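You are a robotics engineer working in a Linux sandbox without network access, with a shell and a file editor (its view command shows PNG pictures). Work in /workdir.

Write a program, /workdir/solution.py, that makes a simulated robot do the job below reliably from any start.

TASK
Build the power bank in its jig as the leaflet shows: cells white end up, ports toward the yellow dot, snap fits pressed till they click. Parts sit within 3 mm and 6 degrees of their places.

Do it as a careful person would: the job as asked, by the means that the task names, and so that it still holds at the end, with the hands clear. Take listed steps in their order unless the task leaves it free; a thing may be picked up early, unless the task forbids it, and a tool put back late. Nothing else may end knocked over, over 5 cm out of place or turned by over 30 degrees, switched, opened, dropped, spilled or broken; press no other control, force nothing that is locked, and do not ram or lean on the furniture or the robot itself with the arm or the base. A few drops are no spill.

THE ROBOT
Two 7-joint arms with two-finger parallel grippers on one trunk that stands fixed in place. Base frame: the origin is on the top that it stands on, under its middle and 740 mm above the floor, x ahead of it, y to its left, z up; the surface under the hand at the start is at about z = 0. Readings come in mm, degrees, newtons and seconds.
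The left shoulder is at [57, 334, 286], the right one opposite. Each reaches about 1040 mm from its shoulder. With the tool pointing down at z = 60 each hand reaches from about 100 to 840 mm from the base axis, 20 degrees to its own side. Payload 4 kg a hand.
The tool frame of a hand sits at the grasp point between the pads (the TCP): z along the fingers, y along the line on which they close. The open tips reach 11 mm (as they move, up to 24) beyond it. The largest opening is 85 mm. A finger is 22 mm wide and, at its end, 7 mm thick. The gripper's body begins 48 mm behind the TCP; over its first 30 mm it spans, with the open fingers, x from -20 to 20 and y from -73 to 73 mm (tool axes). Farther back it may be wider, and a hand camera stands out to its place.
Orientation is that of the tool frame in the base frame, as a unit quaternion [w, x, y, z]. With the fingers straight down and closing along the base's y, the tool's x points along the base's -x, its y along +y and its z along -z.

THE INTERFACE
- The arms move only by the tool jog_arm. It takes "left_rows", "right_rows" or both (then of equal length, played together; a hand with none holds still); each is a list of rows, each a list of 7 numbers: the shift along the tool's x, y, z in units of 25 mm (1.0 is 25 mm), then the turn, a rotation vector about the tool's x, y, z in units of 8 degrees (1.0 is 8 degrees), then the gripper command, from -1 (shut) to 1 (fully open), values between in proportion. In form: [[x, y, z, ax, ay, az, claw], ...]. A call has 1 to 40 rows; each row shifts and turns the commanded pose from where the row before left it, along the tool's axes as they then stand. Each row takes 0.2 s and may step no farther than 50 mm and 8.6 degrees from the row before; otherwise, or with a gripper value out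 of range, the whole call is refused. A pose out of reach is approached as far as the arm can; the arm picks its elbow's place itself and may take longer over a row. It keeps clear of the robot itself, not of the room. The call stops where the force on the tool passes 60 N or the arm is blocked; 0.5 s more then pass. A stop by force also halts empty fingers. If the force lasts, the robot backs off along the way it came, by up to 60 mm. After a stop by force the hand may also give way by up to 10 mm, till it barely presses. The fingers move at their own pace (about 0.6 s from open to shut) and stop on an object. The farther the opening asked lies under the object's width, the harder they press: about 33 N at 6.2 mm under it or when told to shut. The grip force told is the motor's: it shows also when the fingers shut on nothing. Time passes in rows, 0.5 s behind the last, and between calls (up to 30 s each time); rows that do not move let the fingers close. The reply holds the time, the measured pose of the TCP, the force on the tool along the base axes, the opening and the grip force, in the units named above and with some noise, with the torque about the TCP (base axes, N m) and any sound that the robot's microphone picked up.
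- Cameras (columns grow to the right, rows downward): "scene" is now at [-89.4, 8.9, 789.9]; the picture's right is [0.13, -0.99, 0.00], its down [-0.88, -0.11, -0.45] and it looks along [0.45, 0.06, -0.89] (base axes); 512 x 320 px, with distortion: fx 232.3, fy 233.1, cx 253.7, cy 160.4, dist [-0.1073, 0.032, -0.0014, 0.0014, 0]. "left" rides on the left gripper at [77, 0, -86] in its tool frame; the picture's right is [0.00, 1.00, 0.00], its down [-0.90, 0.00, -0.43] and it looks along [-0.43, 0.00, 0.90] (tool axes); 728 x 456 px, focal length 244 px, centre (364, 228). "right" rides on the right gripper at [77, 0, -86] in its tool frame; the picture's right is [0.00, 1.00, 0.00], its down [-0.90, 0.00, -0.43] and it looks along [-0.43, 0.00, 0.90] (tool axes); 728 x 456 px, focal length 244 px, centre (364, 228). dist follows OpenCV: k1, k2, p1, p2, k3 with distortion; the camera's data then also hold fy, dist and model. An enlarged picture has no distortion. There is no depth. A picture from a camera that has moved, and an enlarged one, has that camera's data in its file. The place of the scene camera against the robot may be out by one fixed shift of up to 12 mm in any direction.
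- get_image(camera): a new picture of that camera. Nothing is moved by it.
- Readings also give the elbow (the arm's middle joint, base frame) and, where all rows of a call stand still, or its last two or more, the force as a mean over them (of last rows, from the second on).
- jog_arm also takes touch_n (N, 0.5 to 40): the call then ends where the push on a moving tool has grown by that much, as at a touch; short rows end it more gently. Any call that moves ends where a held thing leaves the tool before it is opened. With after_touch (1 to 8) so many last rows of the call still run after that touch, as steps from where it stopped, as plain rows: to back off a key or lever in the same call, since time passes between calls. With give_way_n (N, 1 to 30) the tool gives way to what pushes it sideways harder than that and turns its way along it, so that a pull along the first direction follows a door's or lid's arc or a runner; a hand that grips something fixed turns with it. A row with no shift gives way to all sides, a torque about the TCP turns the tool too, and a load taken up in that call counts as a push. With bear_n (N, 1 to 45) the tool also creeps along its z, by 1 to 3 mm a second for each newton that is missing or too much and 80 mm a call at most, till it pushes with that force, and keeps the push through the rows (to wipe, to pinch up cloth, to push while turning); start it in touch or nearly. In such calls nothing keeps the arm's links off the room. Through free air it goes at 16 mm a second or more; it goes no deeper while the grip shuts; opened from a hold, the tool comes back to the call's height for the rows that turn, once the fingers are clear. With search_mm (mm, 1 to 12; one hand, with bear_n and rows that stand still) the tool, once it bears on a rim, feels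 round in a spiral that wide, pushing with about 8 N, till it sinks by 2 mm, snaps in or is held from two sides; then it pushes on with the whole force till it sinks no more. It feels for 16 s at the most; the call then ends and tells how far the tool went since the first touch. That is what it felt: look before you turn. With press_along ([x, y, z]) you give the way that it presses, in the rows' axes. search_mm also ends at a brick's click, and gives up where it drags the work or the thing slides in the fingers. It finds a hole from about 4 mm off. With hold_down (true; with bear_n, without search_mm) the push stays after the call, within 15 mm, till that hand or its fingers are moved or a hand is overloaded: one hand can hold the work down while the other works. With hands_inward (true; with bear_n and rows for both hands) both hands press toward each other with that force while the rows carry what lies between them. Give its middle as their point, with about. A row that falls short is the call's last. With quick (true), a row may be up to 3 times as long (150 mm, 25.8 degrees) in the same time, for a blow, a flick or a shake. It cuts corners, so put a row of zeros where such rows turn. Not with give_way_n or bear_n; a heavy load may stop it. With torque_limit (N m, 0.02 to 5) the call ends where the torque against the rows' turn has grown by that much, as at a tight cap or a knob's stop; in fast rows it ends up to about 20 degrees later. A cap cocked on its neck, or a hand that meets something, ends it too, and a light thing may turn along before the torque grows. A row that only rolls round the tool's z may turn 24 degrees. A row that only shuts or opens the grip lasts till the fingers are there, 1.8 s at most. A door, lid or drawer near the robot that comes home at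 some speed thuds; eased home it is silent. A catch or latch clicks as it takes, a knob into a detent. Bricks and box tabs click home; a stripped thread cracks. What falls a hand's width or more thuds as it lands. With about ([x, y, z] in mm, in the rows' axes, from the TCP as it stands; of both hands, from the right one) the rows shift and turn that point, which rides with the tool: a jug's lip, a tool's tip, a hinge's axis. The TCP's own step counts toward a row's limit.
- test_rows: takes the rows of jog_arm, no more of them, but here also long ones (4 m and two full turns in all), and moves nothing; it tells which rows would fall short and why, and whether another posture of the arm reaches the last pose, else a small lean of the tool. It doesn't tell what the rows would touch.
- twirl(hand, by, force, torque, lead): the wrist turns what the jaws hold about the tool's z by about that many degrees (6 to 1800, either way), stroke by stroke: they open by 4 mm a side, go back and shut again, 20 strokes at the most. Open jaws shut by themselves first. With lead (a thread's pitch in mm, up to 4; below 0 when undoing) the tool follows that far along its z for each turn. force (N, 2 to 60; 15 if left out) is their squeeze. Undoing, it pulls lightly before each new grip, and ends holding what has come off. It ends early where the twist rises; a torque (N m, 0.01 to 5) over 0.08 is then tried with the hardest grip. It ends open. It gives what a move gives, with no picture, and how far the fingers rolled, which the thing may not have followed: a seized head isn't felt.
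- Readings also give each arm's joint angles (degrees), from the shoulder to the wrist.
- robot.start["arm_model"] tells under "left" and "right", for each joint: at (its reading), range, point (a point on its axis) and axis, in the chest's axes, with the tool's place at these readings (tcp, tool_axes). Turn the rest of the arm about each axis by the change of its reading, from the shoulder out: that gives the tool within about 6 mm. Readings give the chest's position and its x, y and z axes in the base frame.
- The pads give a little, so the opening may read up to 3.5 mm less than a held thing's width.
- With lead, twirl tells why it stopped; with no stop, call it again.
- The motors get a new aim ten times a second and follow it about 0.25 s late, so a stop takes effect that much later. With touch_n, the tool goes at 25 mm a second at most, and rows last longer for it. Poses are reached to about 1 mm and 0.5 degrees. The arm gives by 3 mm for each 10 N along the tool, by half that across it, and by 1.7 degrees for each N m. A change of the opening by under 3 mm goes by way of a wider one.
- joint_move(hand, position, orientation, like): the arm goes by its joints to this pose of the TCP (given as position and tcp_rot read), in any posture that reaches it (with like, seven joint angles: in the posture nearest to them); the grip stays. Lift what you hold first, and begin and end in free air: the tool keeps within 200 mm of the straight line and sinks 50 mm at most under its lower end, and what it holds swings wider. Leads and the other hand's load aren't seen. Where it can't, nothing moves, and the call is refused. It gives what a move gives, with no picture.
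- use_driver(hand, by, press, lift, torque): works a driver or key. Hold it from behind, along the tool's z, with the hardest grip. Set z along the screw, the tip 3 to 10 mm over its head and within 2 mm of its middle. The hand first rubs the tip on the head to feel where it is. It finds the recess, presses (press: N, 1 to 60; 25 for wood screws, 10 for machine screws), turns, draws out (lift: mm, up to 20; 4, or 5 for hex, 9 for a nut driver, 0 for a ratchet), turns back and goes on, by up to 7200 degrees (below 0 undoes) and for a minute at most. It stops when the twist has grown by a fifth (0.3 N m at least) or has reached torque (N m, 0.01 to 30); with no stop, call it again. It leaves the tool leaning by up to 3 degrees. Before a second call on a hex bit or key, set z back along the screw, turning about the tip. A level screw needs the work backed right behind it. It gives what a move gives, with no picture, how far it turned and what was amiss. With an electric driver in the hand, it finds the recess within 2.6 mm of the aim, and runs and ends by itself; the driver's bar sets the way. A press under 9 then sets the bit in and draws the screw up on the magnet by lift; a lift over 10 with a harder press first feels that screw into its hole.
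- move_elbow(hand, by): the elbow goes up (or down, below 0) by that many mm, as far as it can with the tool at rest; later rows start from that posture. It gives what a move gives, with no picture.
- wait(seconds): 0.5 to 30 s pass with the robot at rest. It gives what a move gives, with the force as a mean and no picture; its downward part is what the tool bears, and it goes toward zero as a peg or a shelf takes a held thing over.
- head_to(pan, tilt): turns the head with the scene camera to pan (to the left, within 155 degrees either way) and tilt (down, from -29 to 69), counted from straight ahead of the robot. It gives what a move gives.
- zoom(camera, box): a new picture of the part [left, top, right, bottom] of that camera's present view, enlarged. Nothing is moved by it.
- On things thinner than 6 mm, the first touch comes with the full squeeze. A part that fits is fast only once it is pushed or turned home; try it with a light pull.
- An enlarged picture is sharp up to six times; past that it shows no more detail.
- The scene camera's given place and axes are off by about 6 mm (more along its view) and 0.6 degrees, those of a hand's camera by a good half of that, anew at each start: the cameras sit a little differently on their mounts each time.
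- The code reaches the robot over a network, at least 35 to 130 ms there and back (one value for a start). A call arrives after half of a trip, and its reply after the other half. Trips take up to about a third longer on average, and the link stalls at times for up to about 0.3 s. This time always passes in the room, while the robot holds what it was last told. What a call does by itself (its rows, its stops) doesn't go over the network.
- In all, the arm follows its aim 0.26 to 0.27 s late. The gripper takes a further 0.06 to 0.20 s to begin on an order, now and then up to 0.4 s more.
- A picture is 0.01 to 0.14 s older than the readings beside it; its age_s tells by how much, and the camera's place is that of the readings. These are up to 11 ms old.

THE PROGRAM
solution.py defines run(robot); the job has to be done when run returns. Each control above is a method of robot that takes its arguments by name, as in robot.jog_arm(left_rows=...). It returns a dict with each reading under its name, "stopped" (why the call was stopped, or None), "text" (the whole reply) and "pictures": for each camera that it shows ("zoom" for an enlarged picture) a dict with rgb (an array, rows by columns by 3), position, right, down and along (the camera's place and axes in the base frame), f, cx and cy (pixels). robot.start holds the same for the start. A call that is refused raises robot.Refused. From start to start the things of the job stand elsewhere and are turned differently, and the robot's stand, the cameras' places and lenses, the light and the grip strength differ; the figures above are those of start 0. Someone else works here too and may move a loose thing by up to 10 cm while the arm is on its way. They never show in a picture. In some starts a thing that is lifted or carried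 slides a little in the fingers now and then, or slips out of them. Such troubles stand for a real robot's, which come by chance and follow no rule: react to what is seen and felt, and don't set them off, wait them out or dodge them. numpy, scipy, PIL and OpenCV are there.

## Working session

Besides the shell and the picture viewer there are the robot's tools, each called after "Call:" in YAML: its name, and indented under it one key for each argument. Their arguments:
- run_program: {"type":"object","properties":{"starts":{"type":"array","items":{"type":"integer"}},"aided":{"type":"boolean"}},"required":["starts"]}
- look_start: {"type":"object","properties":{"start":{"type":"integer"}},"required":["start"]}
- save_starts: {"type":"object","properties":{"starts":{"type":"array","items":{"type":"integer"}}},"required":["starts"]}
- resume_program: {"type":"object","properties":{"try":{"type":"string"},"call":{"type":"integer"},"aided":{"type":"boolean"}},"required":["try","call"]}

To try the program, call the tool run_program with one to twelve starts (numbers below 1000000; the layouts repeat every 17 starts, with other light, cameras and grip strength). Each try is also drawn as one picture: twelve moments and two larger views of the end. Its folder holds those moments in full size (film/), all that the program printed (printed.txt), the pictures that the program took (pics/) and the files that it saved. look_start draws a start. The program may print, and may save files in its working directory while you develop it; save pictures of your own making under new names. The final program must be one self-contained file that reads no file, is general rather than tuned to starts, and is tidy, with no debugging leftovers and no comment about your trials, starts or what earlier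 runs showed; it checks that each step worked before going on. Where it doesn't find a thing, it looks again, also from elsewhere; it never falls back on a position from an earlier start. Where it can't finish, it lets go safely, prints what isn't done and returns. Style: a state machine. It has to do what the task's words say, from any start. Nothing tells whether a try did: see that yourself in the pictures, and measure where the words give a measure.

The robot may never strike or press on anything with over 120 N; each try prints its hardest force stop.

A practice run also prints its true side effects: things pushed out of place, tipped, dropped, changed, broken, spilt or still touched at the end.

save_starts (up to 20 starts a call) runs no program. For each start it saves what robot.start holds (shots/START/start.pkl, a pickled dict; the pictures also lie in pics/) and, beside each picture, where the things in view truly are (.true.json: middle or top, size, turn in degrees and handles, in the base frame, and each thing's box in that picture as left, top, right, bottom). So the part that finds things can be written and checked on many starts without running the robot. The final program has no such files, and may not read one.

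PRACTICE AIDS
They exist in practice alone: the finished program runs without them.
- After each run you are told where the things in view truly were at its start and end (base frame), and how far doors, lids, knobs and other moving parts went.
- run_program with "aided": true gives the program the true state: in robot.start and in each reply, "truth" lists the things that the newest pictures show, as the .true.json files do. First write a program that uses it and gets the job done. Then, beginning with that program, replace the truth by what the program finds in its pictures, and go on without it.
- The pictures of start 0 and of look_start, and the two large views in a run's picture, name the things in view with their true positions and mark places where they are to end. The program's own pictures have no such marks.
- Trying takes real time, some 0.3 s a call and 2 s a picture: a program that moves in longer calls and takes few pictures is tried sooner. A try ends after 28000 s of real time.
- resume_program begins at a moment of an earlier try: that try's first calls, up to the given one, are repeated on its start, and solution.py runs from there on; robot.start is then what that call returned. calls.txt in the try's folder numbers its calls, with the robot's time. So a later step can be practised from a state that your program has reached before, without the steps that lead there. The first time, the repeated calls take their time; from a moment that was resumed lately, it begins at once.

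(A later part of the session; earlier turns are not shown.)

```bash
cd /workdir; cat src/d_fit.py src/e_find.py
```

```text
# ------------------------------------------------------------------ fitting shapes to edges

def visible_edges(kind, T, view, cover=()):
    """The edges of a thing at pose T that a view shows; cover lists (prisms, pose) in the way."""
    eye = apply(inv(T), view.eye)
    points, directions = map(np.concatenate, zip(*[p.edges(eye) for p in kind.prisms]))
    seen = view.inside(view.project(apply(T, points)), 4)
    for solid in kind.solids:
        seen &= ~solid.hides(points, eye, -0.35)
    for prisms, place, margin in [(view.hand, view.tool, 0.7), *[(p, at, 0.3) for p, at in cover]]:
        back = inv(place)
        local, local_eye = apply(back @ T, points), apply(back, view.eye)
        for solid in prisms:
            seen &= ~solid.hides(local, local_eye, margin)
    return points[seen], directions[seen]


def edge_pixels(points, directions, T, view):
    """Pixel places of edge points, the edges' normals in the picture, and mm per pixel."""
    world = apply(T, points)
    pixels = view.project(world)
    along = view.project(apply(T, points + 0.1 * directions)) - pixels
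    along /= np.linalg.norm(along, axis=1, keepdims=True) + 1e-9
    return pixels, np.c_[-along[:, 1], along[:, 0]], view.pixel_size(world)


def find_edges(view, pixels, normals, scale, reach):
    """The way along each normal to the likeliest edge (pixels), and that edge's strength."""
    span = max(reach / np.median(scale), 1.0)
    steps = np.arange(-int(4 * span) - 3, int(4 * span) + 4) * 0.5
    line = pixels[:, None] + steps[:, None] * normals[:, None]
    aside = np.c_[normals[:, 1], -normals[:, 0]][:, None] * 1.5
    tone = view.tone(0.8)
    profile = (sample(tone, line - aside) + sample(tone, line) + sample(tone, line + aside)) / 3
    slope = np.linalg.norm(profile[:, 2:] - profile[:, :-2], axis=2)
    left, here, right = slope[:, :-2], slope[:, 1:-1], slope[:, 2:]
    steps = steps[2:-2]
    merit = np.sqrt(here) * (here >= left) * (here > right) * np.exp(-0.5 * (steps / span) ** 2)
    best = np.arange(len(pixels)), merit.argmax(1)
    curve = np.minimum(left[best] - 2 * here[best] + right[best], -1e-6)
    offset = steps[best[1]] + np.clip(0.25 * (left[best] - right[best]) / curve, -0.25, 0.25)
    return offset, here[best] * (merit[best] > 0)


def edge_weights(strength):
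    return np.clip(strength / 0.3 - 0.15, 0, 1)


@dataclass
class Fit:
    pose: np.ndarray
    support: float      # share of the expected edges that were found in their places
    count: int          # number of edge points in view


def fit_edges(kind, T, views, freedom, frame=None, cover=(), reaches=(2.0, 1.4, 1.0, 0.7, 0.5, 0.4)):
    """Refines the pose T.  freedom holds how far it may shift and turn about each axis of frame."""
    if frame is None:
        frame = pose(apply(T, kind.middle), turn("z", heading(T[:3, 0]))[:3, :3])
    freedom = np.asarray(freedom, float)
    free = np.flatnonzero(freedom)
    local, step = inv(frame) @ T, np.zeros(6)
    support, count = 0.0, 0
    for reach in reaches:
        now = frame @ twist(step) @ local
        nudged = [frame @ twist(step + 0.05 * np.eye(6)[k]) @ local for k in free]
        rows, misses, weights, slack = [], [], [], []
        for view in views:
            points, directions = visible_edges(kind, now, view, cover)
            if len(points) < 4:
                continue
            pixels, normals, scale = edge_pixels(points, directions, now, view)
            offset, strength = find_edges(view, pixels, normals, scale, reach)
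            rows.append(np.stack([((view.project(apply(N, points)) - pixels) * normals).sum(1) * scale / 0.05
                                  for N in nudged], 1))
            misses.append(offset * scale)
            weights.append(edge_weights(strength))
            slack.append(np.maximum(0.45, 0.8 * scale))
        if not rows:
            return Fit(T, 0.0, 0)
        J, miss, weight, slack = map(np.concatenate, (rows, misses, weights, slack))
        prior = 0.5 / freedom[free] ** 2
        change = np.zeros(len(free))
        for _ in range(5):
            w = weight / (1 + ((miss - J @ change) / np.maximum(0.5 * reach, 0.5 * slack)) ** 2) ** 2
            change = np.linalg.solve(J.T @ (J * w[:, None]) + np.diag(prior), J.T @ (w * miss) - prior * step[free])
        step[free] += change
        support = float(np.mean(np.minimum(2 * weight, 1) * (abs(miss - J @ change) < slack)))
        count = len(miss)
    return Fit(frame @ twist(step) @ local, support, count)


def scan_edges(kind, poses, view, blur, cover=()):
    """How well the picture's edges bear out each of many poses near the first."""
    points, directions = visible_edges(kind, poses[0], view, cover)
    if len(points) < 4:
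        return np.zeros(len(poses))
    _, normals, scale = edge_pixels(points, directions, poses[0], view)
    sigma = max(round(blur / np.median(scale), 1), 0.8)
    tone = view.tone(sigma)
    pixels = view.project(np.einsum("kij,nj->kni", poses[:, :3, :3], points) + poses[:, None, :3, 3])
    step = sample(tone, pixels + sigma * normals) - sample(tone, pixels - sigma * normals)
    return np.tanh(np.linalg.norm(step, axis=2) / 1.2).mean(1)


def calibrate(views, jig, cover=()):
    """Finds the jig's pose and each camera's error on its mount from views of the jig by hand."""
    sides = list(views)
    unknown = np.zeros(3 + 6 * len(sides))
    seen = []
    for side in sides:
        for view in views[side]:
            seen.append((sides.index(side), view, fit_jig(view, jig, cover)))
    seen = [(k, view, fit.pose) for k, view, fit in seen if fit.support > 0.4]
    marks = np.array([(x, y, PLATE_TOP) for x in (-80, 0, 80) for y in (-28, 28)], float)
    targets = [view.project(apply(T, marks)) for _, view, T in seen]

    def misses(values):
        T = jig @ flat(values[0], values[1], 0, values[2])
        out = [values[3:] * np.tile([0.01] * 3 + [0.1] * 3, len(sides))]
        for (k, view, _), target in zip(seen, targets):
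            view.remount(values[3 + 6 * k:9 + 6 * k])
            world = apply(T, marks)
            out.append(((view.project(world) - target) * view.pixel_size(world)[:, None]).ravel())
        return np.concatenate(out)

    result = least_squares(misses, unknown, loss="soft_l1", f_scale=0.3)
    values = result.x
    misses(values)
    errors = {side: values[3 + 6 * k:9 + 6 * k] for k, side in enumerate(sides)}
    used = min(sum(k == i for k, _, _ in seen) for i in range(len(sides)))
    return jig @ flat(values[0], values[1], 0, values[2]), errors, used, float(np.sqrt(np.mean(result.fun ** 2)))


def fit_jig(view, jig, cover=()):
    """The jig's pose as one view of an uncalibrated camera shows it."""
    for xy, z, yaw, blur in ((around(18, 2), [0], [0], 1.8), (around(3, 1), around(8, 4), around(2, 1), 0.8)):
        poses = spread(jig, list(product(xy, xy, z, [0], [0], yaw)), jig)
        jig = poses[scan_edges(JIG, poses, view, blur, cover).argmax()]
    return fit_edges(JIG, jig, [view], (9, 9, 9, 1, 1, 3), cover=cover)


# ------------------------------------------------------------------ finding things by outline

def resting(kind, tilt, level=0.0):
    """The pose of a thing turned by tilt that lies on a level, its middle over the origin."""
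    T = tilt @ shift(*-kind.middle)
    return shift(z=level - apply(T, kind.corners)[:, 2].min()) @ T


def reversed_pose(kind, T):
    """The thing turned half round about the vertical through its middle."""
    middle = shift(*apply(T, kind.middle))
    return middle @ turn("z", 180) @ inv(middle) @ T


class Evidence:
    """How each pixel of a view speaks for or against a kind of thing.

    A score is 1 where the whole outline has the kind's colours and nothing around it has.
    """
    UNSEEN = 0.4

    def __init__(self, kind, view, taken):
        self.kind, self.view = kind, view
        mask, ground = view.mask(*kind.colours) & ~taken, view.mask(*GROUND) & ~view.hand_mask
        holes, _ = ndimage.label(~mask)
        areas = np.bincount(holes.ravel())
        bare = np.bincount(holes.ravel(), ground.ravel()) > 0.5 * areas
        small = areas * view.pixel_size(view.on_level(view.size / 2, 0)) ** 2 < 450
        self.own = (mask | (small & (~bare | kind.long))[holes]) & ~view.hand_mask
        blurred_rim = (cv2.dilate(self.own.astype(np.uint8), np.ones((3, 3))) > 0) & ~view.mask("mat")
        merit = np.select([self.own, blurred_rim, ground, taken], [1, 0.7, -0.2 if kind.glossy else -1, self.UNSEEN])
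        self.merit = merit.astype(np.float32) - self.UNSEEN

    def _window(self, near, radius, size):
        """The part of the picture around a pixel, no finer than the kind needs."""
        kind = self.kind
        zoom = min(2.0, size / (0.55 if kind.small else 1.6))
        reach = radius + 0.65 * np.linalg.norm(kind.size) / size + 8 / zoom
        corner, side = np.floor(near - reach), int(2 * reach * zoom) + 2
        warp = np.float32(np.c_[zoom * np.eye(2), (0.5 - corner) * zoom - 0.5])
        return corner, zoom, [cv2.warpAffine(image.astype(np.float32), warp, (side, side))
                              for image in (self.merit, self.own)]

    def match(self, rest, near, radius):
        """The score and pose of the best place near a pixel for a thing that lies like rest."""
        kind, view, height = self.kind, self.view, apply(rest, self.kind.middle)[2]
        size = max(float(view.pixel_size(view.on_level(near, height))), 0.02)
        corner, zoom, (merit, own) = self._window(near, radius, size)
        rim = int(np.clip(4 * zoom / size, 3, 6))
        spill = 1.3 if kind.small else 0.8

        def place(yaw, pixel, radius):
            x, y, _ = view.on_level(pixel, height)
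            polygons = [(p - pixel) * zoom for p in view.outlines(kind.solids, flat(x, y, 0, yaw) @ rest)]
            anchor = np.ceil(-np.concatenate(polygons).min(0).clip(max=0)) + rim + 1
            shape = (np.concatenate(polygons).max(0).clip(min=0) + anchor + rim + 2).astype(int)
            low, high = ((pixel - corner + way * radius) * zoom + way + 0.5 for way in (-1, 1))
            low, high = np.clip([low, high + 1], 0, len(own)).astype(int)
            if shape.max() > 2 * len(own) or (high <= low).any():
                return -1.0, yaw, pixel
            fine = paint(np.zeros(4 * shape[::-1], np.uint8), [4 * (p + anchor + 0.5) for p in polygons])
            body = cv2.resize(fine.astype(np.float32), tuple(shape), interpolation=cv2.INTER_AREA)
            ring = cv2.dilate(body, np.ones((2 * rim + 1,) * 2)) - cv2.dilate(body, np.ones((3, 3)))
            options = dict(anchor=tuple(anchor.astype(int)), borderType=cv2.BORDER_CONSTANT)
            score = (cv2.filter2D(merit, -1, body / body.sum(), **options)
                     - cv2.filter2D(own, -1, spill * ring / ring.sum(), **options))
            _, value, _, at = cv2.minMaxLoc(score[low[1]:high[1], low[0]:high[0]])
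            return value + self.UNSEEN, yaw, (low + at + 0.5) / zoom + corner

        round_on_top = not kind.symmetry and abs(rest[2, 2]) > 0.9
        step = 20 if kind.small else 7.5
        yaws = [0] if round_on_top else np.arange(0, 360 if kind is STOPPER else 180, step)
        _, yaw, pixel = max((place(yaw, near, radius) for yaw in yaws), key=itemgetter(0))
        yaws = [0] if round_on_top else yaw + step * np.linspace(-0.8, 0.8, 9)
        score, yaw, pixel = max((place(yaw, pixel, 8 / size) for yaw in yaws), key=itemgetter(0))
        x, y, _ = view.on_level(pixel, height)
        return score, flat(x, y, 0, yaw) @ rest

    def rate(self, thing):
        """The score of a thing just where it is."""
        body = self.view.covered(thing.kind.solids, thing.pose)
        ring = self.view.covered(thing.kind.solids, thing.pose, 2 + 2 / self.view.scale_at(thing.middle)) & ~body
        return self.UNSEEN + self.merit[body].mean() - self.own[ring].mean() if body.any() and ring.any() else 0.0


def best_thing(kinds, view, taken, near, radius, level):
    """The likeliest thing of these kinds near a pixel.  Upright is tried first."""
    evidence, found = {kind: Evidence(kind, view, taken) for kind in kinds}, []
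    for tumbled in (False, True):
        for kind in kinds:
            for tilt in kind.tumbled if tumbled else (UPRIGHT,):
                score, T = evidence[kind].match(resting(kind, tilt, level), near, radius)
                for T in (T, reversed_pose(kind, T))[:1 + bool(kind.spots)]:
                    found.append(Thing(kind, T, score * (0.6 + 0.4 * spot_share(kind, T, view)) - 0.08 * tumbled))
        best = max(found, key=attrgetter("score"))
        if best.score > 0.68:
            break
    return best


def spot_share(kind, T, view):
    """The share of a thing's telltale spots that have their colours; a half if none can be seen."""
    if not kind.spots:
        return 1.0
    if apply(inv(T), view.eye)[2] < kind.size[2] + 10:
        return 0.5
    patch = np.array([(0, 0, 0), (1, 1, 0), (1, -1, 0), (-1, 1, 0), (-1, -1, 0)])
    shaded = PALE if T[2, 2] < 0.7 else ()
    seen, right = np.sum([view.shows(apply(T, spot[:3] + patch), spot[3] + shaded) for spot in kind.spots], (0, 2))
    return right / seen if seen else 0.5


def patches(mask, view, height, areas, allowed=None):
    """The patches of a mask within a range of areas, largest first, each with its middle and radius."""
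    _, index, stats, _ = cv2.connectedComponentsWithStats(mask.astype(np.uint8))
    found = []
    for k in 1 + np.argsort(-stats[1:, 4])[:200]:
        left, top, width, tall, area = stats[k]
        middle = np.array([left + width / 2, top + tall / 2])
        place = view.on_level(middle, height)
        if areas[0] < area * view.pixel_size(place) ** 2 < areas[1] and (allowed is None or allowed(place)):
            found.append((index == k, middle, max(width, tall) / 2))
    return found


def claim(thing, view):
    """The pixels that a thing accounts for.  Other things may lie on the jig and the fixtures."""
    kind, scale = thing.kind, view.scale_at(thing.middle)
    if view.pixel_size(thing.corners).max() <= 0:
        return np.zeros_like(view.hand_mask)
    inside = view.covered(kind.solids, thing.pose, min(2 / scale + 1, 30))
    if kind is LEAFLET:
        margin = view.covered(kind.solids, thing.pose, min(10 / scale, 40))
        return view.covered(kind.solids, thing.pose) | margin & view.mask(*PALE, "black")
    if kind is JIG:
        return inside & view.mask("slate") | view.covered(kind.prisms[1:], thing.pose, min(5 / scale, 40))
    if kind in FIXTURES:
        return inside & (cv2.dilate(view.mask(*kind.colours).astype(np.uint8), np.ones((5, 5))) > 0)
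    return inside


def claims(things, view):
    return np.logical_or.reduce([view.hand_mask] + [claim(thing, view) for thing in things])


def find_things(view, taken, allowed, groups, level):
    """The things that a view shows at allowed places outside the taken pixels, if they lie on that level."""
    found = []
    thin = np.ones((int(np.clip(2.5 / view.scale_at(view.on_level(view.size / 2, level)), 2, 12)),) * 2, np.uint8)
    for kinds in groups:
        kind = kinds[0]
        short, medium, long = np.sort(kind.size)
        areas = (0.15 * long * short, (9 if long > 40 else 3.5) * long * medium)
        height = level + kind.middle[2]
        seeds = cv2.morphologyEx((view.mask(*kind.colours) & ~taken).astype(np.uint8), cv2.MORPH_OPEN, thin)
        queue = patches(seeds, view, height, areas, allowed)[:12]
        while queue:
            patch, middle, radius = queue.pop(0)
            if (patch & ~taken).sum() < 0.3 * patch.sum():
                continue
            thing = best_thing(kinds, view, taken, middle, radius, level)
            pixels = claim(thing, view)
            if thing.score > 0.5 and (pixels & patch & ~taken).sum() > 0.15 * patch.sum():
                found.append(thing)
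                taken = taken | pixels
                if kind in (CELL, REFLECTOR):
                    queue += patches(patch & ~taken, view, height, areas, allowed)
    return found


def bare_share(thing, view):
    """The share of a thing's outline where the view shows the bare ground; None if it is not in view."""
    if view.shows(thing.surface[::3], ())[0].mean() < 0.35:
        return None
    inside = view.covered(thing.kind.solids, thing.pose) & ~view.hand_mask
    return (inside & view.mask(*GROUND)).sum() / max(inside.sum(), 1)


def find_jig(view):
    """The jig's rough pose in a view as a thing, or None."""
    evidence = Evidence(JIG, view, ~view.mask(*JIG.colours, *GROUND, "black") | view.hand_mask)
    x, y, z, colours = JIG.spots[0]
    near_dot = [(x + dx, y + dy, z) for dx, dy in product(around(6, 2), repeat=2)]
    found = []
    for _, middle, radius in patches(view.mask("slate") & ~view.hand_mask, view, 10, (1500, 20000),
                                     lambda place: np.linalg.norm(place) < 900)[:5]:
        score, T = evidence.match(UPRIGHT, middle, 1.5 * radius)
        for T in (T, reversed_pose(JIG, T)):
            if score > 0.7 and view.shows(apply(T, near_dot), colours)[1].mean() > 0.1:
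                found.append(Thing(JIG, T, score))
    return max(found, key=attrgetter("score"), default=None)


def find_leaflet(views, jig):
    """The leaflet that stands behind the jig, by the pale margin along its foot and sides."""
    easel = LEAFLET.solids[0]
    along, heights = np.linspace(-0.47, 0.47, 16) * easel.width, np.linspace(10, 110, 8)

    def border(inset):
        foot = [(easel.lean * inset, y, inset) if inset > 0 else (inset, y, 0) for y in along]
        return np.array(foot + [(easel.lean * z, side * (easel.width / 2 - inset), z)
                                for z in heights for side in (1, -1)])

    best, score = shift(*jig[:2, 3] + (180, 0)), 0.0
    for steps in ((around(100, 5), around(150, 10), around(8, 2)), (around(6, 2), around(10, 2), around(2, 0.5))):
        poses = spread(best, [(x, y, 0, 0, 0, yaw) for x, y, yaw in product(*steps)], best)
        seen, right = 20.0, 0.0
        for points, colours in ((border(5), PALE), (border(-6), GROUND)):
            world = np.einsum("kij,nj->kni", poses[:, :3, :3], points) + poses[:, None, :3, 3]
            for view in views:
                counts = np.sum(view.shows(world, colours), 2)
                seen, right = seen + counts[0], right + counts[1]
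        best, score = poses[(right / seen).argmax()], (right / seen).max()
    return Thing(LEAFLET, best, score)


# ------------------------------------------------------------------ measuring from close by

def measure(thing, views, others, fallen=False):
    """The thing with its pose as views from two places show it.  One that has fallen may lie any way up."""
    kind = thing.kind
    near = [other for other in others if other.kind not in (LEAFLET, PILLAR) and thing.distance_to(other) < 80]
    views = sorted(views, key=lambda view: -round(thing.hidden_share(view.eye, near) * 3))
    view = views[-1]
    cover = [(other.kind.solids, other.pose) for other in near if other.top > thing.top + 3 or kind is CELL]
    propped = any(thing.distance_to(other) < 3 for other in near)
    masking = [other for other in near if other.top > thing.top + 3 or other.kind in FIXTURES
               or other.top > thing.level + 3 and kind.resembles(other.kind)]
    evidence = Evidence(kind, view, claims([other for other in masking if other.score > 0.7], view))

    def fitted(guess):
        fit = fit_resting(kind, guess, views, cover, propped)
        found = Thing(kind, fit.pose, examined=True)
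        spots = max(spot_share(kind, fit.pose, view) for view in views)
        found.score = (fit.support + evidence.rate(found)) / 2 * (0.5 + 0.5 * spots)
        return found

    def merit(found):
        as_known = thing.examined and not thing.upright and found.pose[:3, 2] @ thing.pose[:3, 2] > 0.7
        return found.score + 0.05 * found.upright + 0.15 * as_known

    found = [fitted(thing.pose)]
    for tilt in (UPRIGHT, *kind.tumbled):
        _, T = evidence.match(resting(kind, tilt, thing.level), view.project(thing.middle),
                              10 / view.scale_at(thing.middle))
        two_ways = kind.symmetry == 360 or not kind.long and abs(T[2, 2]) < 0.9
        found += [fitted(T) for T in (T, reversed_pose(kind, T))[:1 + two_ways]]
        best = max(found, key=merit)
        if best.upright and not fallen and best.score > (0.8 if kind is STOPPER else 0.65):
            break
    return best


def fit_resting(kind, T, views, cover, propped):
    """Fits a thing that lies on the mat or, if another is near enough to prop it, higher up or aslant."""
    def heights(T):
        return apply(T, kind.corners)[:, 2]

    spin = 4 if kind.symmetry or abs(T[2, 2]) < 0.9 else 0
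    frame = flat(*apply(T, kind.middle), heading(T[:3, 0]))
    sight = apply(inv(frame), views[-1].eye)
    rises = [rise for rise in around(24, 1.5) if heights(T).min() + rise > -3]
    steps = [(*(sight * rise / sight[2] + (along, 0, 0)), 0, pitch, 0) for rise, along, pitch
             in product(rises, around(4 * kind.long, 2), around(12 * kind.long, 2))]
    poses = spread(T, steps, frame)
    merit = sum(scan_edges(kind, poses, view, 0.7, cover) for view in views)
    aloft = fit_edges(kind, poses[merit.argmax()], views, (3, 3, 3, 4 * kind.long, 4 * kind.long, spin), cover=cover)

    up = np.round(T[2, :3]) if abs(T[2, :3]).max() > 0.9 else T[2, :3]
    tilt = Rotation.align_vectors([0, 0, 1], T[:3, :3] @ up)[0].as_rotvec(degrees=True)
    level = spread(T, [(0, 0, 0, *tilt)], shift(*frame[:3, 3]))[0]
    level = spread(level, [(*sight * -heights(level).min() / sight[2], 0, 0, 0)], frame)[0]
    on_mat = fit_edges(kind, level, views, (3, 3, 0, 0, 0, spin), cover=cover)
    raised = heights(aloft.pose).mean() - heights(on_mat.pose).mean() > 1.5
    return aloft if raised and aloft.support > on_mat.support + (0 if propped else 0.25) else on_mat


def shows_seated(thing, view, built):
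    """Whether a view shows a thing just where it should be among the built ones, the right way up."""
    cover = [(other.kind.solids, other.pose) for other in built]
    fit = fit_edges(thing.kind, thing.pose, [view], (1.5, 1.5, 0, 0, 0, 0), cover=cover)
    return fit.support > 0.85 and gap(fit.pose, thing.pose)[0] < 2.5 and spot_share(thing.kind, fit.pose, view) > 0.75


def bite(kind, held):
    """How far a held thing can slide before it leaves the fingers."""
    return float(np.clip(finger_reach(kind.grip[2]) - apply(held, kind.corners)[:, 2].min(), 0, 38))


def measure_held(kind, held, view):
    """The fit of a thing between the fingers, in which it may have slid or swung; its pose is the tool's frame.

    A small thing shows too little of its distance to tell a slide from a shift across, so it is given one or the other.
    """
    pads, start = view.tool @ shift(z=16), view.tool @ held
    big, spin = not kind.small, 0.5 if kind.symmetry else 0
    best = fit_edges(kind, start, [view], (1.5, 0.5, 1.5 * big, 0, 2 * big, spin), pads)
    merit = best.support + 0.06 - 0.06 * kind.small * max(gap(start, best.pose)[0] - 1.2, 0)
    slides = sorted(np.arange(-30 if big else -8, bite(kind, held)), key=abs)
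    for across, swings in ((around(2 * big, 1), [0]), (around(12 * big, 1.5), around(15, 2.5))):
        poses = spread(start, [(x, 0, z, 0, swing, 0) for x, z, swing in product(across, slides, swings)], pads)
        for k in np.argsort(-scan_edges(kind, poses, view, 0.6))[:6:3]:
            slid = fit_edges(kind, poses[k], [view], (1.5 * big, 0.5, 1.5, 0, 2, spin), pads)
            moved = inv(pads) @ slid.pose @ inv(start) @ pads
            value = slid.support - 0.012 * abs(rotvec(moved)[1]) - 0.008 * abs(moved[0, 3])
            if value > merit:
                best, merit = slid, value
    return Fit(inv(view.tool) @ best.pose, best.support, best.count)
```

```bash
cd /workdir; cat src/f_bench.py src/g_arm.py
```

```text
# ------------------------------------------------------------------ what is known of the bench

def distance_to_boxes(points, boxes):
    """How near points come to boxes, given as rows of x0, x1, y0, y1, z0, z1; 18 mm at most."""
    low, high, points = boxes[:, ::2].T, boxes[:, 1::2].T, points.T
    for axis in (2, 0, 1):
        points = points[:, (points[axis] > low[axis].min() - 18) & (points[axis] < high[axis].max() + 18)]
    squares = sum(np.maximum(abs(p - (a + b)[:, None] / 2) - (b - a)[:, None] / 2, 0) ** 2
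                  for p, a, b in zip(points, low, high))
    return float(np.sqrt(squares.min(initial=18.0 ** 2)))


def box_corners(boxes):
    return np.array([corner for box in boxes for corner in product(box[:2], box[2:4], box[4:])])


def box_points(boxes):
    """Points all through boxes, 10 mm apart at most."""
    axes = [[np.linspace(a, b, int((b - a) / 10) + 2) for a, b in box.reshape(3, 2)] for box in boxes]
    return np.concatenate([np.stack(np.meshgrid(*lines), -1).reshape(-1, 3) for lines in axes])


def bounding_box(points):
    return np.c_[points.min(0), points.max(0)].reshape(1, 6)


class Bench:
    """The jig, the parts built into it, the loose things around it and the walls."""
    GRID, FINE_GRID, EXTENT, RANGE = 10, 4, (1100, 1800), 570

    def __init__(self, jig, views):
        self.jig = jig
        self.plate = jig.pose @ shift(z=PLATE_TOP)
        self.fixed = [jig, find_leaflet(views, jig.pose), *[Thing(PILLAR, shift(x, y)) for x, y in PILLARS]]
        self.finished = Thing(POWER_BANK, self.plate)
        self.built, self.loose = [], []
        self.rejected = []         # sightings that a closer look did not bear out
        self.fallen = set()        # the kinds of which a part has left the fingers
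        self.origin = np.array([-100.0, self.plate[1, 3] - self.EXTENT[1] / 2])
        self._map_floor(views)
        for view in views:
            self.update(view)

    # The room

    def _places(self, grid):
        return np.moveaxis(np.mgrid[:self.EXTENT[0]:grid, :self.EXTENT[1]:grid], 0, -1) + self.origin

    def _cells(self, places, grid):
        cells = np.clip(np.round((places[..., :2] - self.origin) / grid), 0, np.divide(self.EXTENT, grid) - 1)
        return tuple(np.moveaxis(cells.astype(int), -1, 0))

    def _map_floor(self, views):
        """Finds how far the mat goes.  Its edge counts as a wall, except on the robot's side."""
        places = self._places(self.GRID)
        points = np.dstack([places, np.zeros(places.shape[:2])])
        floor = np.zeros(places.shape[:2], bool)
        for view in views:
            pixels = view.project(points)
            u, v = np.moveaxis(np.clip(pixels, 0, view.size - 1).astype(int), -1, 0)
            floor |= view.inside(pixels) & (view.mask(*GROUND) | claims(self.fixed[:2], view))[v, u]
        floor = ndimage.binary_opening(floor, np.ones((3, 3)))
        floor = ndimage.binary_closing(floor, np.ones((3, 3)), iterations=4)
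        regions, _ = ndimage.label(ndimage.binary_fill_holes(floor))
        floor = regions == regions[self._cells(self.plate[:3, 3], self.GRID)]
        self.inner_floor = ndimage.binary_erosion(floor, iterations=2)
        edge = places[ndimage.binary_dilation(floor) & ~floor & (places[..., 0] > 150)]
        arms = np.concatenate([PILLAR.solids[0].outline[::6] + place for place in PILLARS])
        self.walls = np.array([(x, y, z) for x, y in np.r_[edge, arms] for z in range(0, 700, 25)])

    def holds(self, place):
        """Whether a part of the kit may be at a place."""
        near = np.linalg.norm(place[:2] - self.plate[:2, 3]) < self.RANGE
        return near and place[0] > 0 and self.inner_floor[self._cells(place, self.GRID)]

    def obstacles(self, but=None, things=None):
        """Points on the walls and on all things, or on these, but one."""
        return np.concatenate([self.walls] + [thing.surface for thing in things or self.others() if thing is not but])

    def skyline(self, margin):
        """A function that tells how high points must be to pass over all that is within a margin of them."""
        grid, points = self.FINE_GRID, self.obstacles()
        unknown = abs(self._places(grid)[..., 1] - self.plate[1, 3]) > self.RANGE + 90
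        heights = np.float32(300 * unknown)
        np.maximum.at(heights, self._cells(points, grid), points[:, 2] + 14)
        heights = cv2.dilate(heights, cv2.getStructuringElement(cv2.MORPH_ELLIPSE, (margin // grid * 2 + 1,) * 2))
        return lambda points: heights[self._cells(points, grid)]

    def headroom(self, place):
        """How high a load passes over a place: above the parts that may have been moved there or are not yet found."""
        tops = [thing.top for thing in self.loose
                if np.linalg.norm(thing.corners[:, :2] - place[:2], axis=1).min() < 160]
        tops += [kind.size[2] for kind in LEAFLET_STEPS if len(self.parts(kind)) < len(self.open_places(kind))]
        return 12 + max([16] + tops)

    # What lies where

    def update(self, view):
        """Forgets what a view shows to be gone and adds what is new in it."""
        for thing in list(self.loose):
            bare = bare_share(thing, view) or 0.0
            if bare > 0.8:
                self.loose.remove(thing)
            elif bare > 0.35:
                thing.score = min(thing.score, 0.7)
        for kind in filter(self.open_places, [kind for kind in LEAFLET_STEPS if kind in self.fallen]):
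            self._look_on_jig(kind, view)
        groups = list(filter(None, (tuple(filter(self.open_places, kinds)) for kinds in SEARCH_ORDER)))
        for new in find_things(view, claims(self.fixed + self.built + self._sure(), view), self.holds, groups, 0.0):
            if new.kind not in DULL_PARTS or not self._within(JIG, new.middle):
                self._note(new)
        likely = self.likely_parts()
        self.loose = [thing for thing in self.loose if thing in likely or thing.score > 0.7
                      or thing.kind in FIXTURES and thing is self.parts(thing.kind)[0]]

    def _look_on_jig(self, kind, view):
        """Looks for a fallen part on top of what is built, and on the jig's plate."""
        alike = np.zeros_like(view.hand_mask)
        for thing in self.built:
            alike &= ~view.covered(thing.kind.solids, thing.pose)
            if kind.resembles(thing.kind):
                alike |= claim(thing, view)
        due = next(filter(self.open_places, LEAFLET_STEPS))
        for base, level, taken in ((POWER_BANK, PLATE_TOP + due.seat + due.entry, alike),
                                   (JIG, PLATE_TOP, claims(self.fixed + self.built, view))):
            taken = taken | claims(self._sure(), view)
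            for new in find_things(view, taken, lambda place: self._within(base, place), [(kind,)], level):
                self._note(new)

    def _sure(self):
        return [thing for thing in self.loose if thing.score > 0.72 or thing.level >= PLATE_TOP - 0.1]

    def _within(self, base, place):
        return np.all(abs(apply(inv(self.plate), place)[:2]) < base.size[:2] / 2 + 2)

    def _note(self, new):
        """Takes a sighting in, unless there is a better one of that thing or it has twice come to nothing."""
        group = next(kinds for kinds in SEARCH_ORDER if new.kind in kinds)
        twins = [thing for thing in self.loose if thing.kind in group and thing.overlaps(new)]
        refuted = sum(thing.kind is new.kind and thing.overlaps(new) for thing in self.rejected) > 1
        if not refuted and all(new.score > thing.score for thing in twins):
            self.loose = [thing for thing in self.loose if thing not in twins] + [new]

    def reject(self, thing):
        self.loose = [other for other in self.loose if other is not thing]
        self.rejected.append(thing)

    def build_in(self, kind):
        self.built.append(Thing(kind, self.seat(kind)))
        self.loose = [thing for thing in self.loose if self.open_places(thing.kind)]
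        self.rejected.clear()

    def parts(self, kind):
        """The loose things of a kind, the surest first."""
        return sorted((thing for thing in self.loose if thing.kind is kind), key=attrgetter("score"), reverse=True)

    def likely_parts(self):
        """Of each kind of part the surest sightings, as many as are still to be built in."""
        return [thing for kind in LEAFLET_STEPS for thing in self.parts(kind)[:len(self.open_places(kind))]]

    def others(self, thing=None):
        return [other for other in self.fixed + self.built + self.loose if other is not thing]

    def open_places(self, kind):
        """The places along the jig that still lack a part of a kind."""
        return kind.places[sum(thing.kind is kind for thing in self.built):]

    def seat(self, kind):
        """The pose of a part in the next place for its kind."""
        return self.plate @ shift(self.open_places(kind)[0], 0, kind.seat)

    def is_seated(self, thing):
        kind, off = thing.kind, inv(self.seat(thing.kind)) @ thing.pose
        turned = abs(wrap(heading(off[:3, 0]) * 360 / kind.symmetry)) * kind.symmetry / 360 if kind.symmetry else 0
        return np.linalg.norm(apply(off, kind.middle) - kind.middle) < 3.5 and off[2, 2] > 0.997 and turned < 4

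    def seats(self, kind, held):
        """The poses that a part may have in the next place.  A round one is turned so that the fingers close across."""
        yaws = range(0, 360, kind.symmetry) if kind.symmetry else np.array([0, 180]) - tool_yaw(inv(held))
        return [self.seat(kind) @ turn("z", yaw) for yaw in yaws]

    def loose_parts(self, T, boxes, but=None):
        """The loose parts that reach into boxes at pose T."""
        return [thing for thing in self.likely_parts()
                if thing is not but and distance_to_boxes(apply(inv(T), thing.surface), boxes) < 1.5]

    def in_the_way(self, kind):
        """The loose parts that would keep a part, or the hand with it, from its place."""
        x, tips, width = kind.grip
        tool = self.seat(kind) @ tool_down(x, 0, tips + finger_reach(width), 0)
        return (self.loose_parts(self.plate, np.array([[-70, 70, -18, 18, -12, 130]]))
                + self.loose_parts(tool, hand_boxes(width + 10)[:11]))

    def lying_on(self, thing):
        """The loose parts that would be thrown off if a thing were lifted."""
        inside = bounding_box(thing.kind.corners) + (4, -4, 4, -4, 0, 10)
        return [other for other in self.loose_parts(thing.pose, inside, thing)
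                if other.middle[2] > thing.middle[2] - 1 and other.kind.long]


# ------------------------------------------------------------------ the arms

class Trouble(Exception):
    """A step did not go as planned."""


class Arm:
    """One arm.  aim is the pose it has been told to hold, now the pose it reads."""

    INNER_REACH, OUTER_REACH = 262.0, 722.0
    UPPER_ARM, FOREARM, WRIST_LENGTH = 421.0, 314.0, 309.0
    TWIST_RANGE = (12.0, 325.0)
    ELBOW_INWARD, ELBOW_OUTWARD = 160.0, 110.0

    def __init__(self, robot, side, readings, sounds):
        self.robot, self.side, self.readings, self.sounds = robot, side, readings, sounds
        self.sign = 1 if side == "left" else -1
        self.shoulder = np.array(readings["chest position"]) + (57, 334 * self.sign, 0)
        self.aim = self.now
        self.opening = min(85.0, self.width)
        self.mount_error = np.zeros(6)
        self.mat_hue = None

    def reading(self, name):
        return np.array(self.readings[f"{self.side}_{name}"], float)

    @property
    def now(self):
        w, x, y, z = self.reading("tcp_rot")
        return pose(self.reading("position"), Rotation.from_quat([x, y, z, w]).as_matrix())

    @property
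    def width(self):
        return float(self.reading("gripper_width"))

    def call(self, control, **arguments):
        try:
            reply = getattr(self.robot, control)(**arguments)
        except self.robot.Refused as refusal:
            raise Trouble(f"{control} was refused: {refusal}") from None
        if "left_position" in reply:
            self.readings.update(reply)
        self.sounds += re.findall("snap|pop", str(reply.get("heard")))
        return reply

    # Where the arm can go

    def twist_of(self, T):
        """How far the wrist is wound up at a pose, from one end of its last joint."""
        yaw = self.sign * (tool_yaw(T) - heading(T[:2, 3] - self.shoulder[:2]))
        return (yaw + 10) % 360 - 10

    def present_twist(self):
        guess = 165 - self.reading("joint angles")[6]
        return guess + wrap(self.twist_of(self.aim) - guess)

    def wrist(self, T):
        """Where the wrist is from the shoulder."""
        return T[:3, 3] - self.WRIST_LENGTH * T[:3, 2] - self.shoulder

    def reaches(self, T):
        """Whether a pose is in reach with the upper arm leaning forward; upright, the shoulder would flip over."""
        wrist = self.wrist(T)
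        return (self.INNER_REACH <= np.linalg.norm(wrist) <= self.OUTER_REACH
                and np.linalg.norm(wrist - (0, 0, self.UPPER_ARM)) > self.FOREARM + 20
                and self.TWIST_RANGE[0] <= self.twist_of(T) <= self.TWIST_RANGE[1])

    def strain(self, T):
        across = max(-self.sign * T[1, 3] - 60, 0)
        return 0.1 * (abs(np.linalg.norm(self.wrist(T)) - 490) + abs(self.twist_of(T) - 160)) + 0.25 * across

    def course(self, start, goal, bulge=0.0):
        """Poses from start to goal on a line that bulges toward the robot, turning as the wrist allows."""
        ends = (start, goal)
        twists = (self.present_twist(), self.twist_of(goal))
        leans = [inv(tool_down(*T[:3, 3], tool_yaw(T))) @ T for T in ends]
        count = int(max((gap(start, goal)[0] + 2 * bulge) / 30, abs(twists[1] - twists[0]) / 7, gap(*leans)[1] / 7)) + 1
        radii = [np.linalg.norm(T[:2, 3] - self.shoulder[:2]) for T in ends]
        poses = []
        for t in np.arange(1, count) / count:
            p = start[:3, 3] + t * (goal[:3, 3] - start[:3, 3])
            p[0] -= bulge * np.sin(np.pi * t) ** 0.7
            out = p[:2] - self.shoulder[:2]
            least = min(np.clip(200 + 0.55 * p[2], self.INNER_REACH + 20, 385), np.interp(t, (0, 1), radii))
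            p[:2] = self.shoulder[:2] + out * max(1, least / np.linalg.norm(out))
            yaw = heading(out) + self.sign * (twists[0] + t * (twists[1] - twists[0]))
            poses.append(tool_down(*p, yaw) @ blend(*leans, t))
        return poses + [goal]

    def rows(self, poses, stride=45.0, swing=8.3):
        rows, last = [], self.aim
        for goal in poses:
            distance, angle = gap(last, goal)
            count = int(max(distance / stride, angle / swing)) + 1
            for T in [blend(last, goal, (k + 1) / count) for k in range(count)]:
                step = inv(last) @ T
                rows.append([*(step[:3, 3] / 25).tolist(), *(rotvec(step) / 8).tolist(), self.claw])
                last = T
        return rows

    def can_follow(self, poses):
        """Asks the robot whether it reaches all of these poses in turn."""
        kept = poses[:-1][::len(poses) // 30 + 1] + poses[-1:]
        rows = self.rows(kept, stride=400, swing=60)
        return "every row is in reach" in self.call("test_rows", **{f"{self.side}_rows": rows[:40]})["text"]

    # Moving

    @property
    def claw(self):
        return float(np.clip(self.opening / 42.5 - 1, -1, 1))

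    def jog(self, rows, **options):
        return self.call("jog_arm", **{f"{self.side}_rows": rows}, **options)

    def follow(self, poses, stride=45.0):
        """Goes through poses in free air."""
        rows = self.rows(poses, stride)
        for k in range(0, len(rows), 40):
            stopped = self.jog(rows[k:k + 40])["stopped"]
            if stopped:
                self.lose_aim()
                raise Trouble(stopped)
        self.aim = poses[-1]
        distance, angle = gap(self.aim, self.now)
        if distance > 10 or angle > 3.5:
            self.lose_aim()
            raise Trouble(f"the {self.side} arm fell short by {distance:.0f} mm and {angle:.0f} degrees")

    def lose_aim(self):
        self.aim = self.now

    def settle(self, T, tolerance=0.9):
        """Goes straight to a pose close by.  If the tool ends off it, it is told the pose outright."""
        if max(gap(self.aim, T)) > 0.05:
            self.follow([T], 25)
        distance, angle = gap(T, self.now)
        if distance > tolerance or angle > 0.6 * tolerance:
            self.aim_at(T)

    def aim_at(self, T):
        """Tells the arm a pose close by outright, where rows tell only steps from the pose told before."""
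        x, y, z, w = Rotation.from_matrix(T[:3, :3]).as_quat()
        stopped = self.call("joint_move", hand=self.side, position=T[:3, 3].tolist(), orientation=[w, x, y, z],
                            like=self.reading("joint angles").tolist())["stopped"]
        if stopped:
            self.lose_aim()
            raise Trouble(stopped)
        self.aim = T

    def raise_elbow(self):
        """Brings the elbow back over the line from shoulder to wrist if it has swung out, toward the room."""
        out = self.wrist(self.now)
        aside = np.cross(out, self.reading("elbow") - self.shoulder)[2] / np.linalg.norm(out[:2])
        if not -self.ELBOW_INWARD < aside * self.sign < self.ELBOW_OUTWARD:
            self.call("move_elbow", hand=self.side, by=300)

    def rise(self, height, stride=12.0):
        self.follow([shift(z=height) @ self.aim], stride)

    def lift(self, height):
        """Rises unless something holds the hand back.  Tells whether it came free."""
        return not self.feel(shift(z=height) @ self.aim, 8, 5)

    def feel(self, goal, force, stride=4.0):
        """Goes straight toward goal till the push has grown by force.  Tells whether it has."""
        start = self.aim
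        stopped = self.jog(self.rows([goal], max(stride, gap(start, goal)[0] / 38)), touch_n=force)["stopped"]
        if not stopped:
            self.aim = goal
        elif "as much as was asked" in stopped:
            way = goal[:3, 3] - start[:3, 3]
            self.aim = blend(start, goal, (self.now[:3, 3] - start[:3, 3]) @ way / (way @ way))
        else:
            self.lose_aim()
            raise Trouble(stopped)
        return bool(stopped)

    def bear(self, force, seconds=1.4, lift=0.0, **options):
        """Pushes along the tool, giving way sideways unless told otherwise, and eases off.  Tells the height reached."""
        self.jog([[0] * 6 + [self.claw]] * min(int(seconds / 0.2), 40), bear_n=force, **options or {"give_way_n": 1})
        reached = self.now
        self.aim_at(shift(z=lift) @ reached)
        return reached[2, 3]

    def set_fingers(self, opening):
        self.opening = opening
        self.jog([[0] * 6 + [self.claw]] * 2)

    def rest(self, seconds=0.5):
        self.call("wait", seconds=seconds)

    # Looking

    def look(self, points=None, margin=10.0, box=None):
        """An enlarged picture that holds these points with a margin, or else that box."""
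        self.rest()
        if box is None:
            local = apply(inv(self.now @ CAMERA_MOUNT @ twist(self.mount_error)), points)
            depth = np.maximum(local[:, 2:], 30)
            pixels = local[:, :2] / depth * CAMERA_F + np.divide(CAMERA_SIZE, 2)
            pad = margin / depth * CAMERA_F
            low, high = (pixels - pad).min(0), (pixels + pad).max(0)
            half = np.clip(max((high - low) / CAMERA_SIZE), 1 / 6, 1) * np.divide(CAMERA_SIZE, 2)
            middle = np.clip((low + high) / 2, half, CAMERA_SIZE - half)
            box = [*(middle - half), *(middle + half)]
        picture = self.call("zoom", camera=self.side, box=[float(v) for v in box])["pictures"]["zoom"]
        return self.view_of(picture)

    def view_of(self, picture):
        return View(picture, self.reading("position"), self.width, self.mount_error, self.mat_hue)
```

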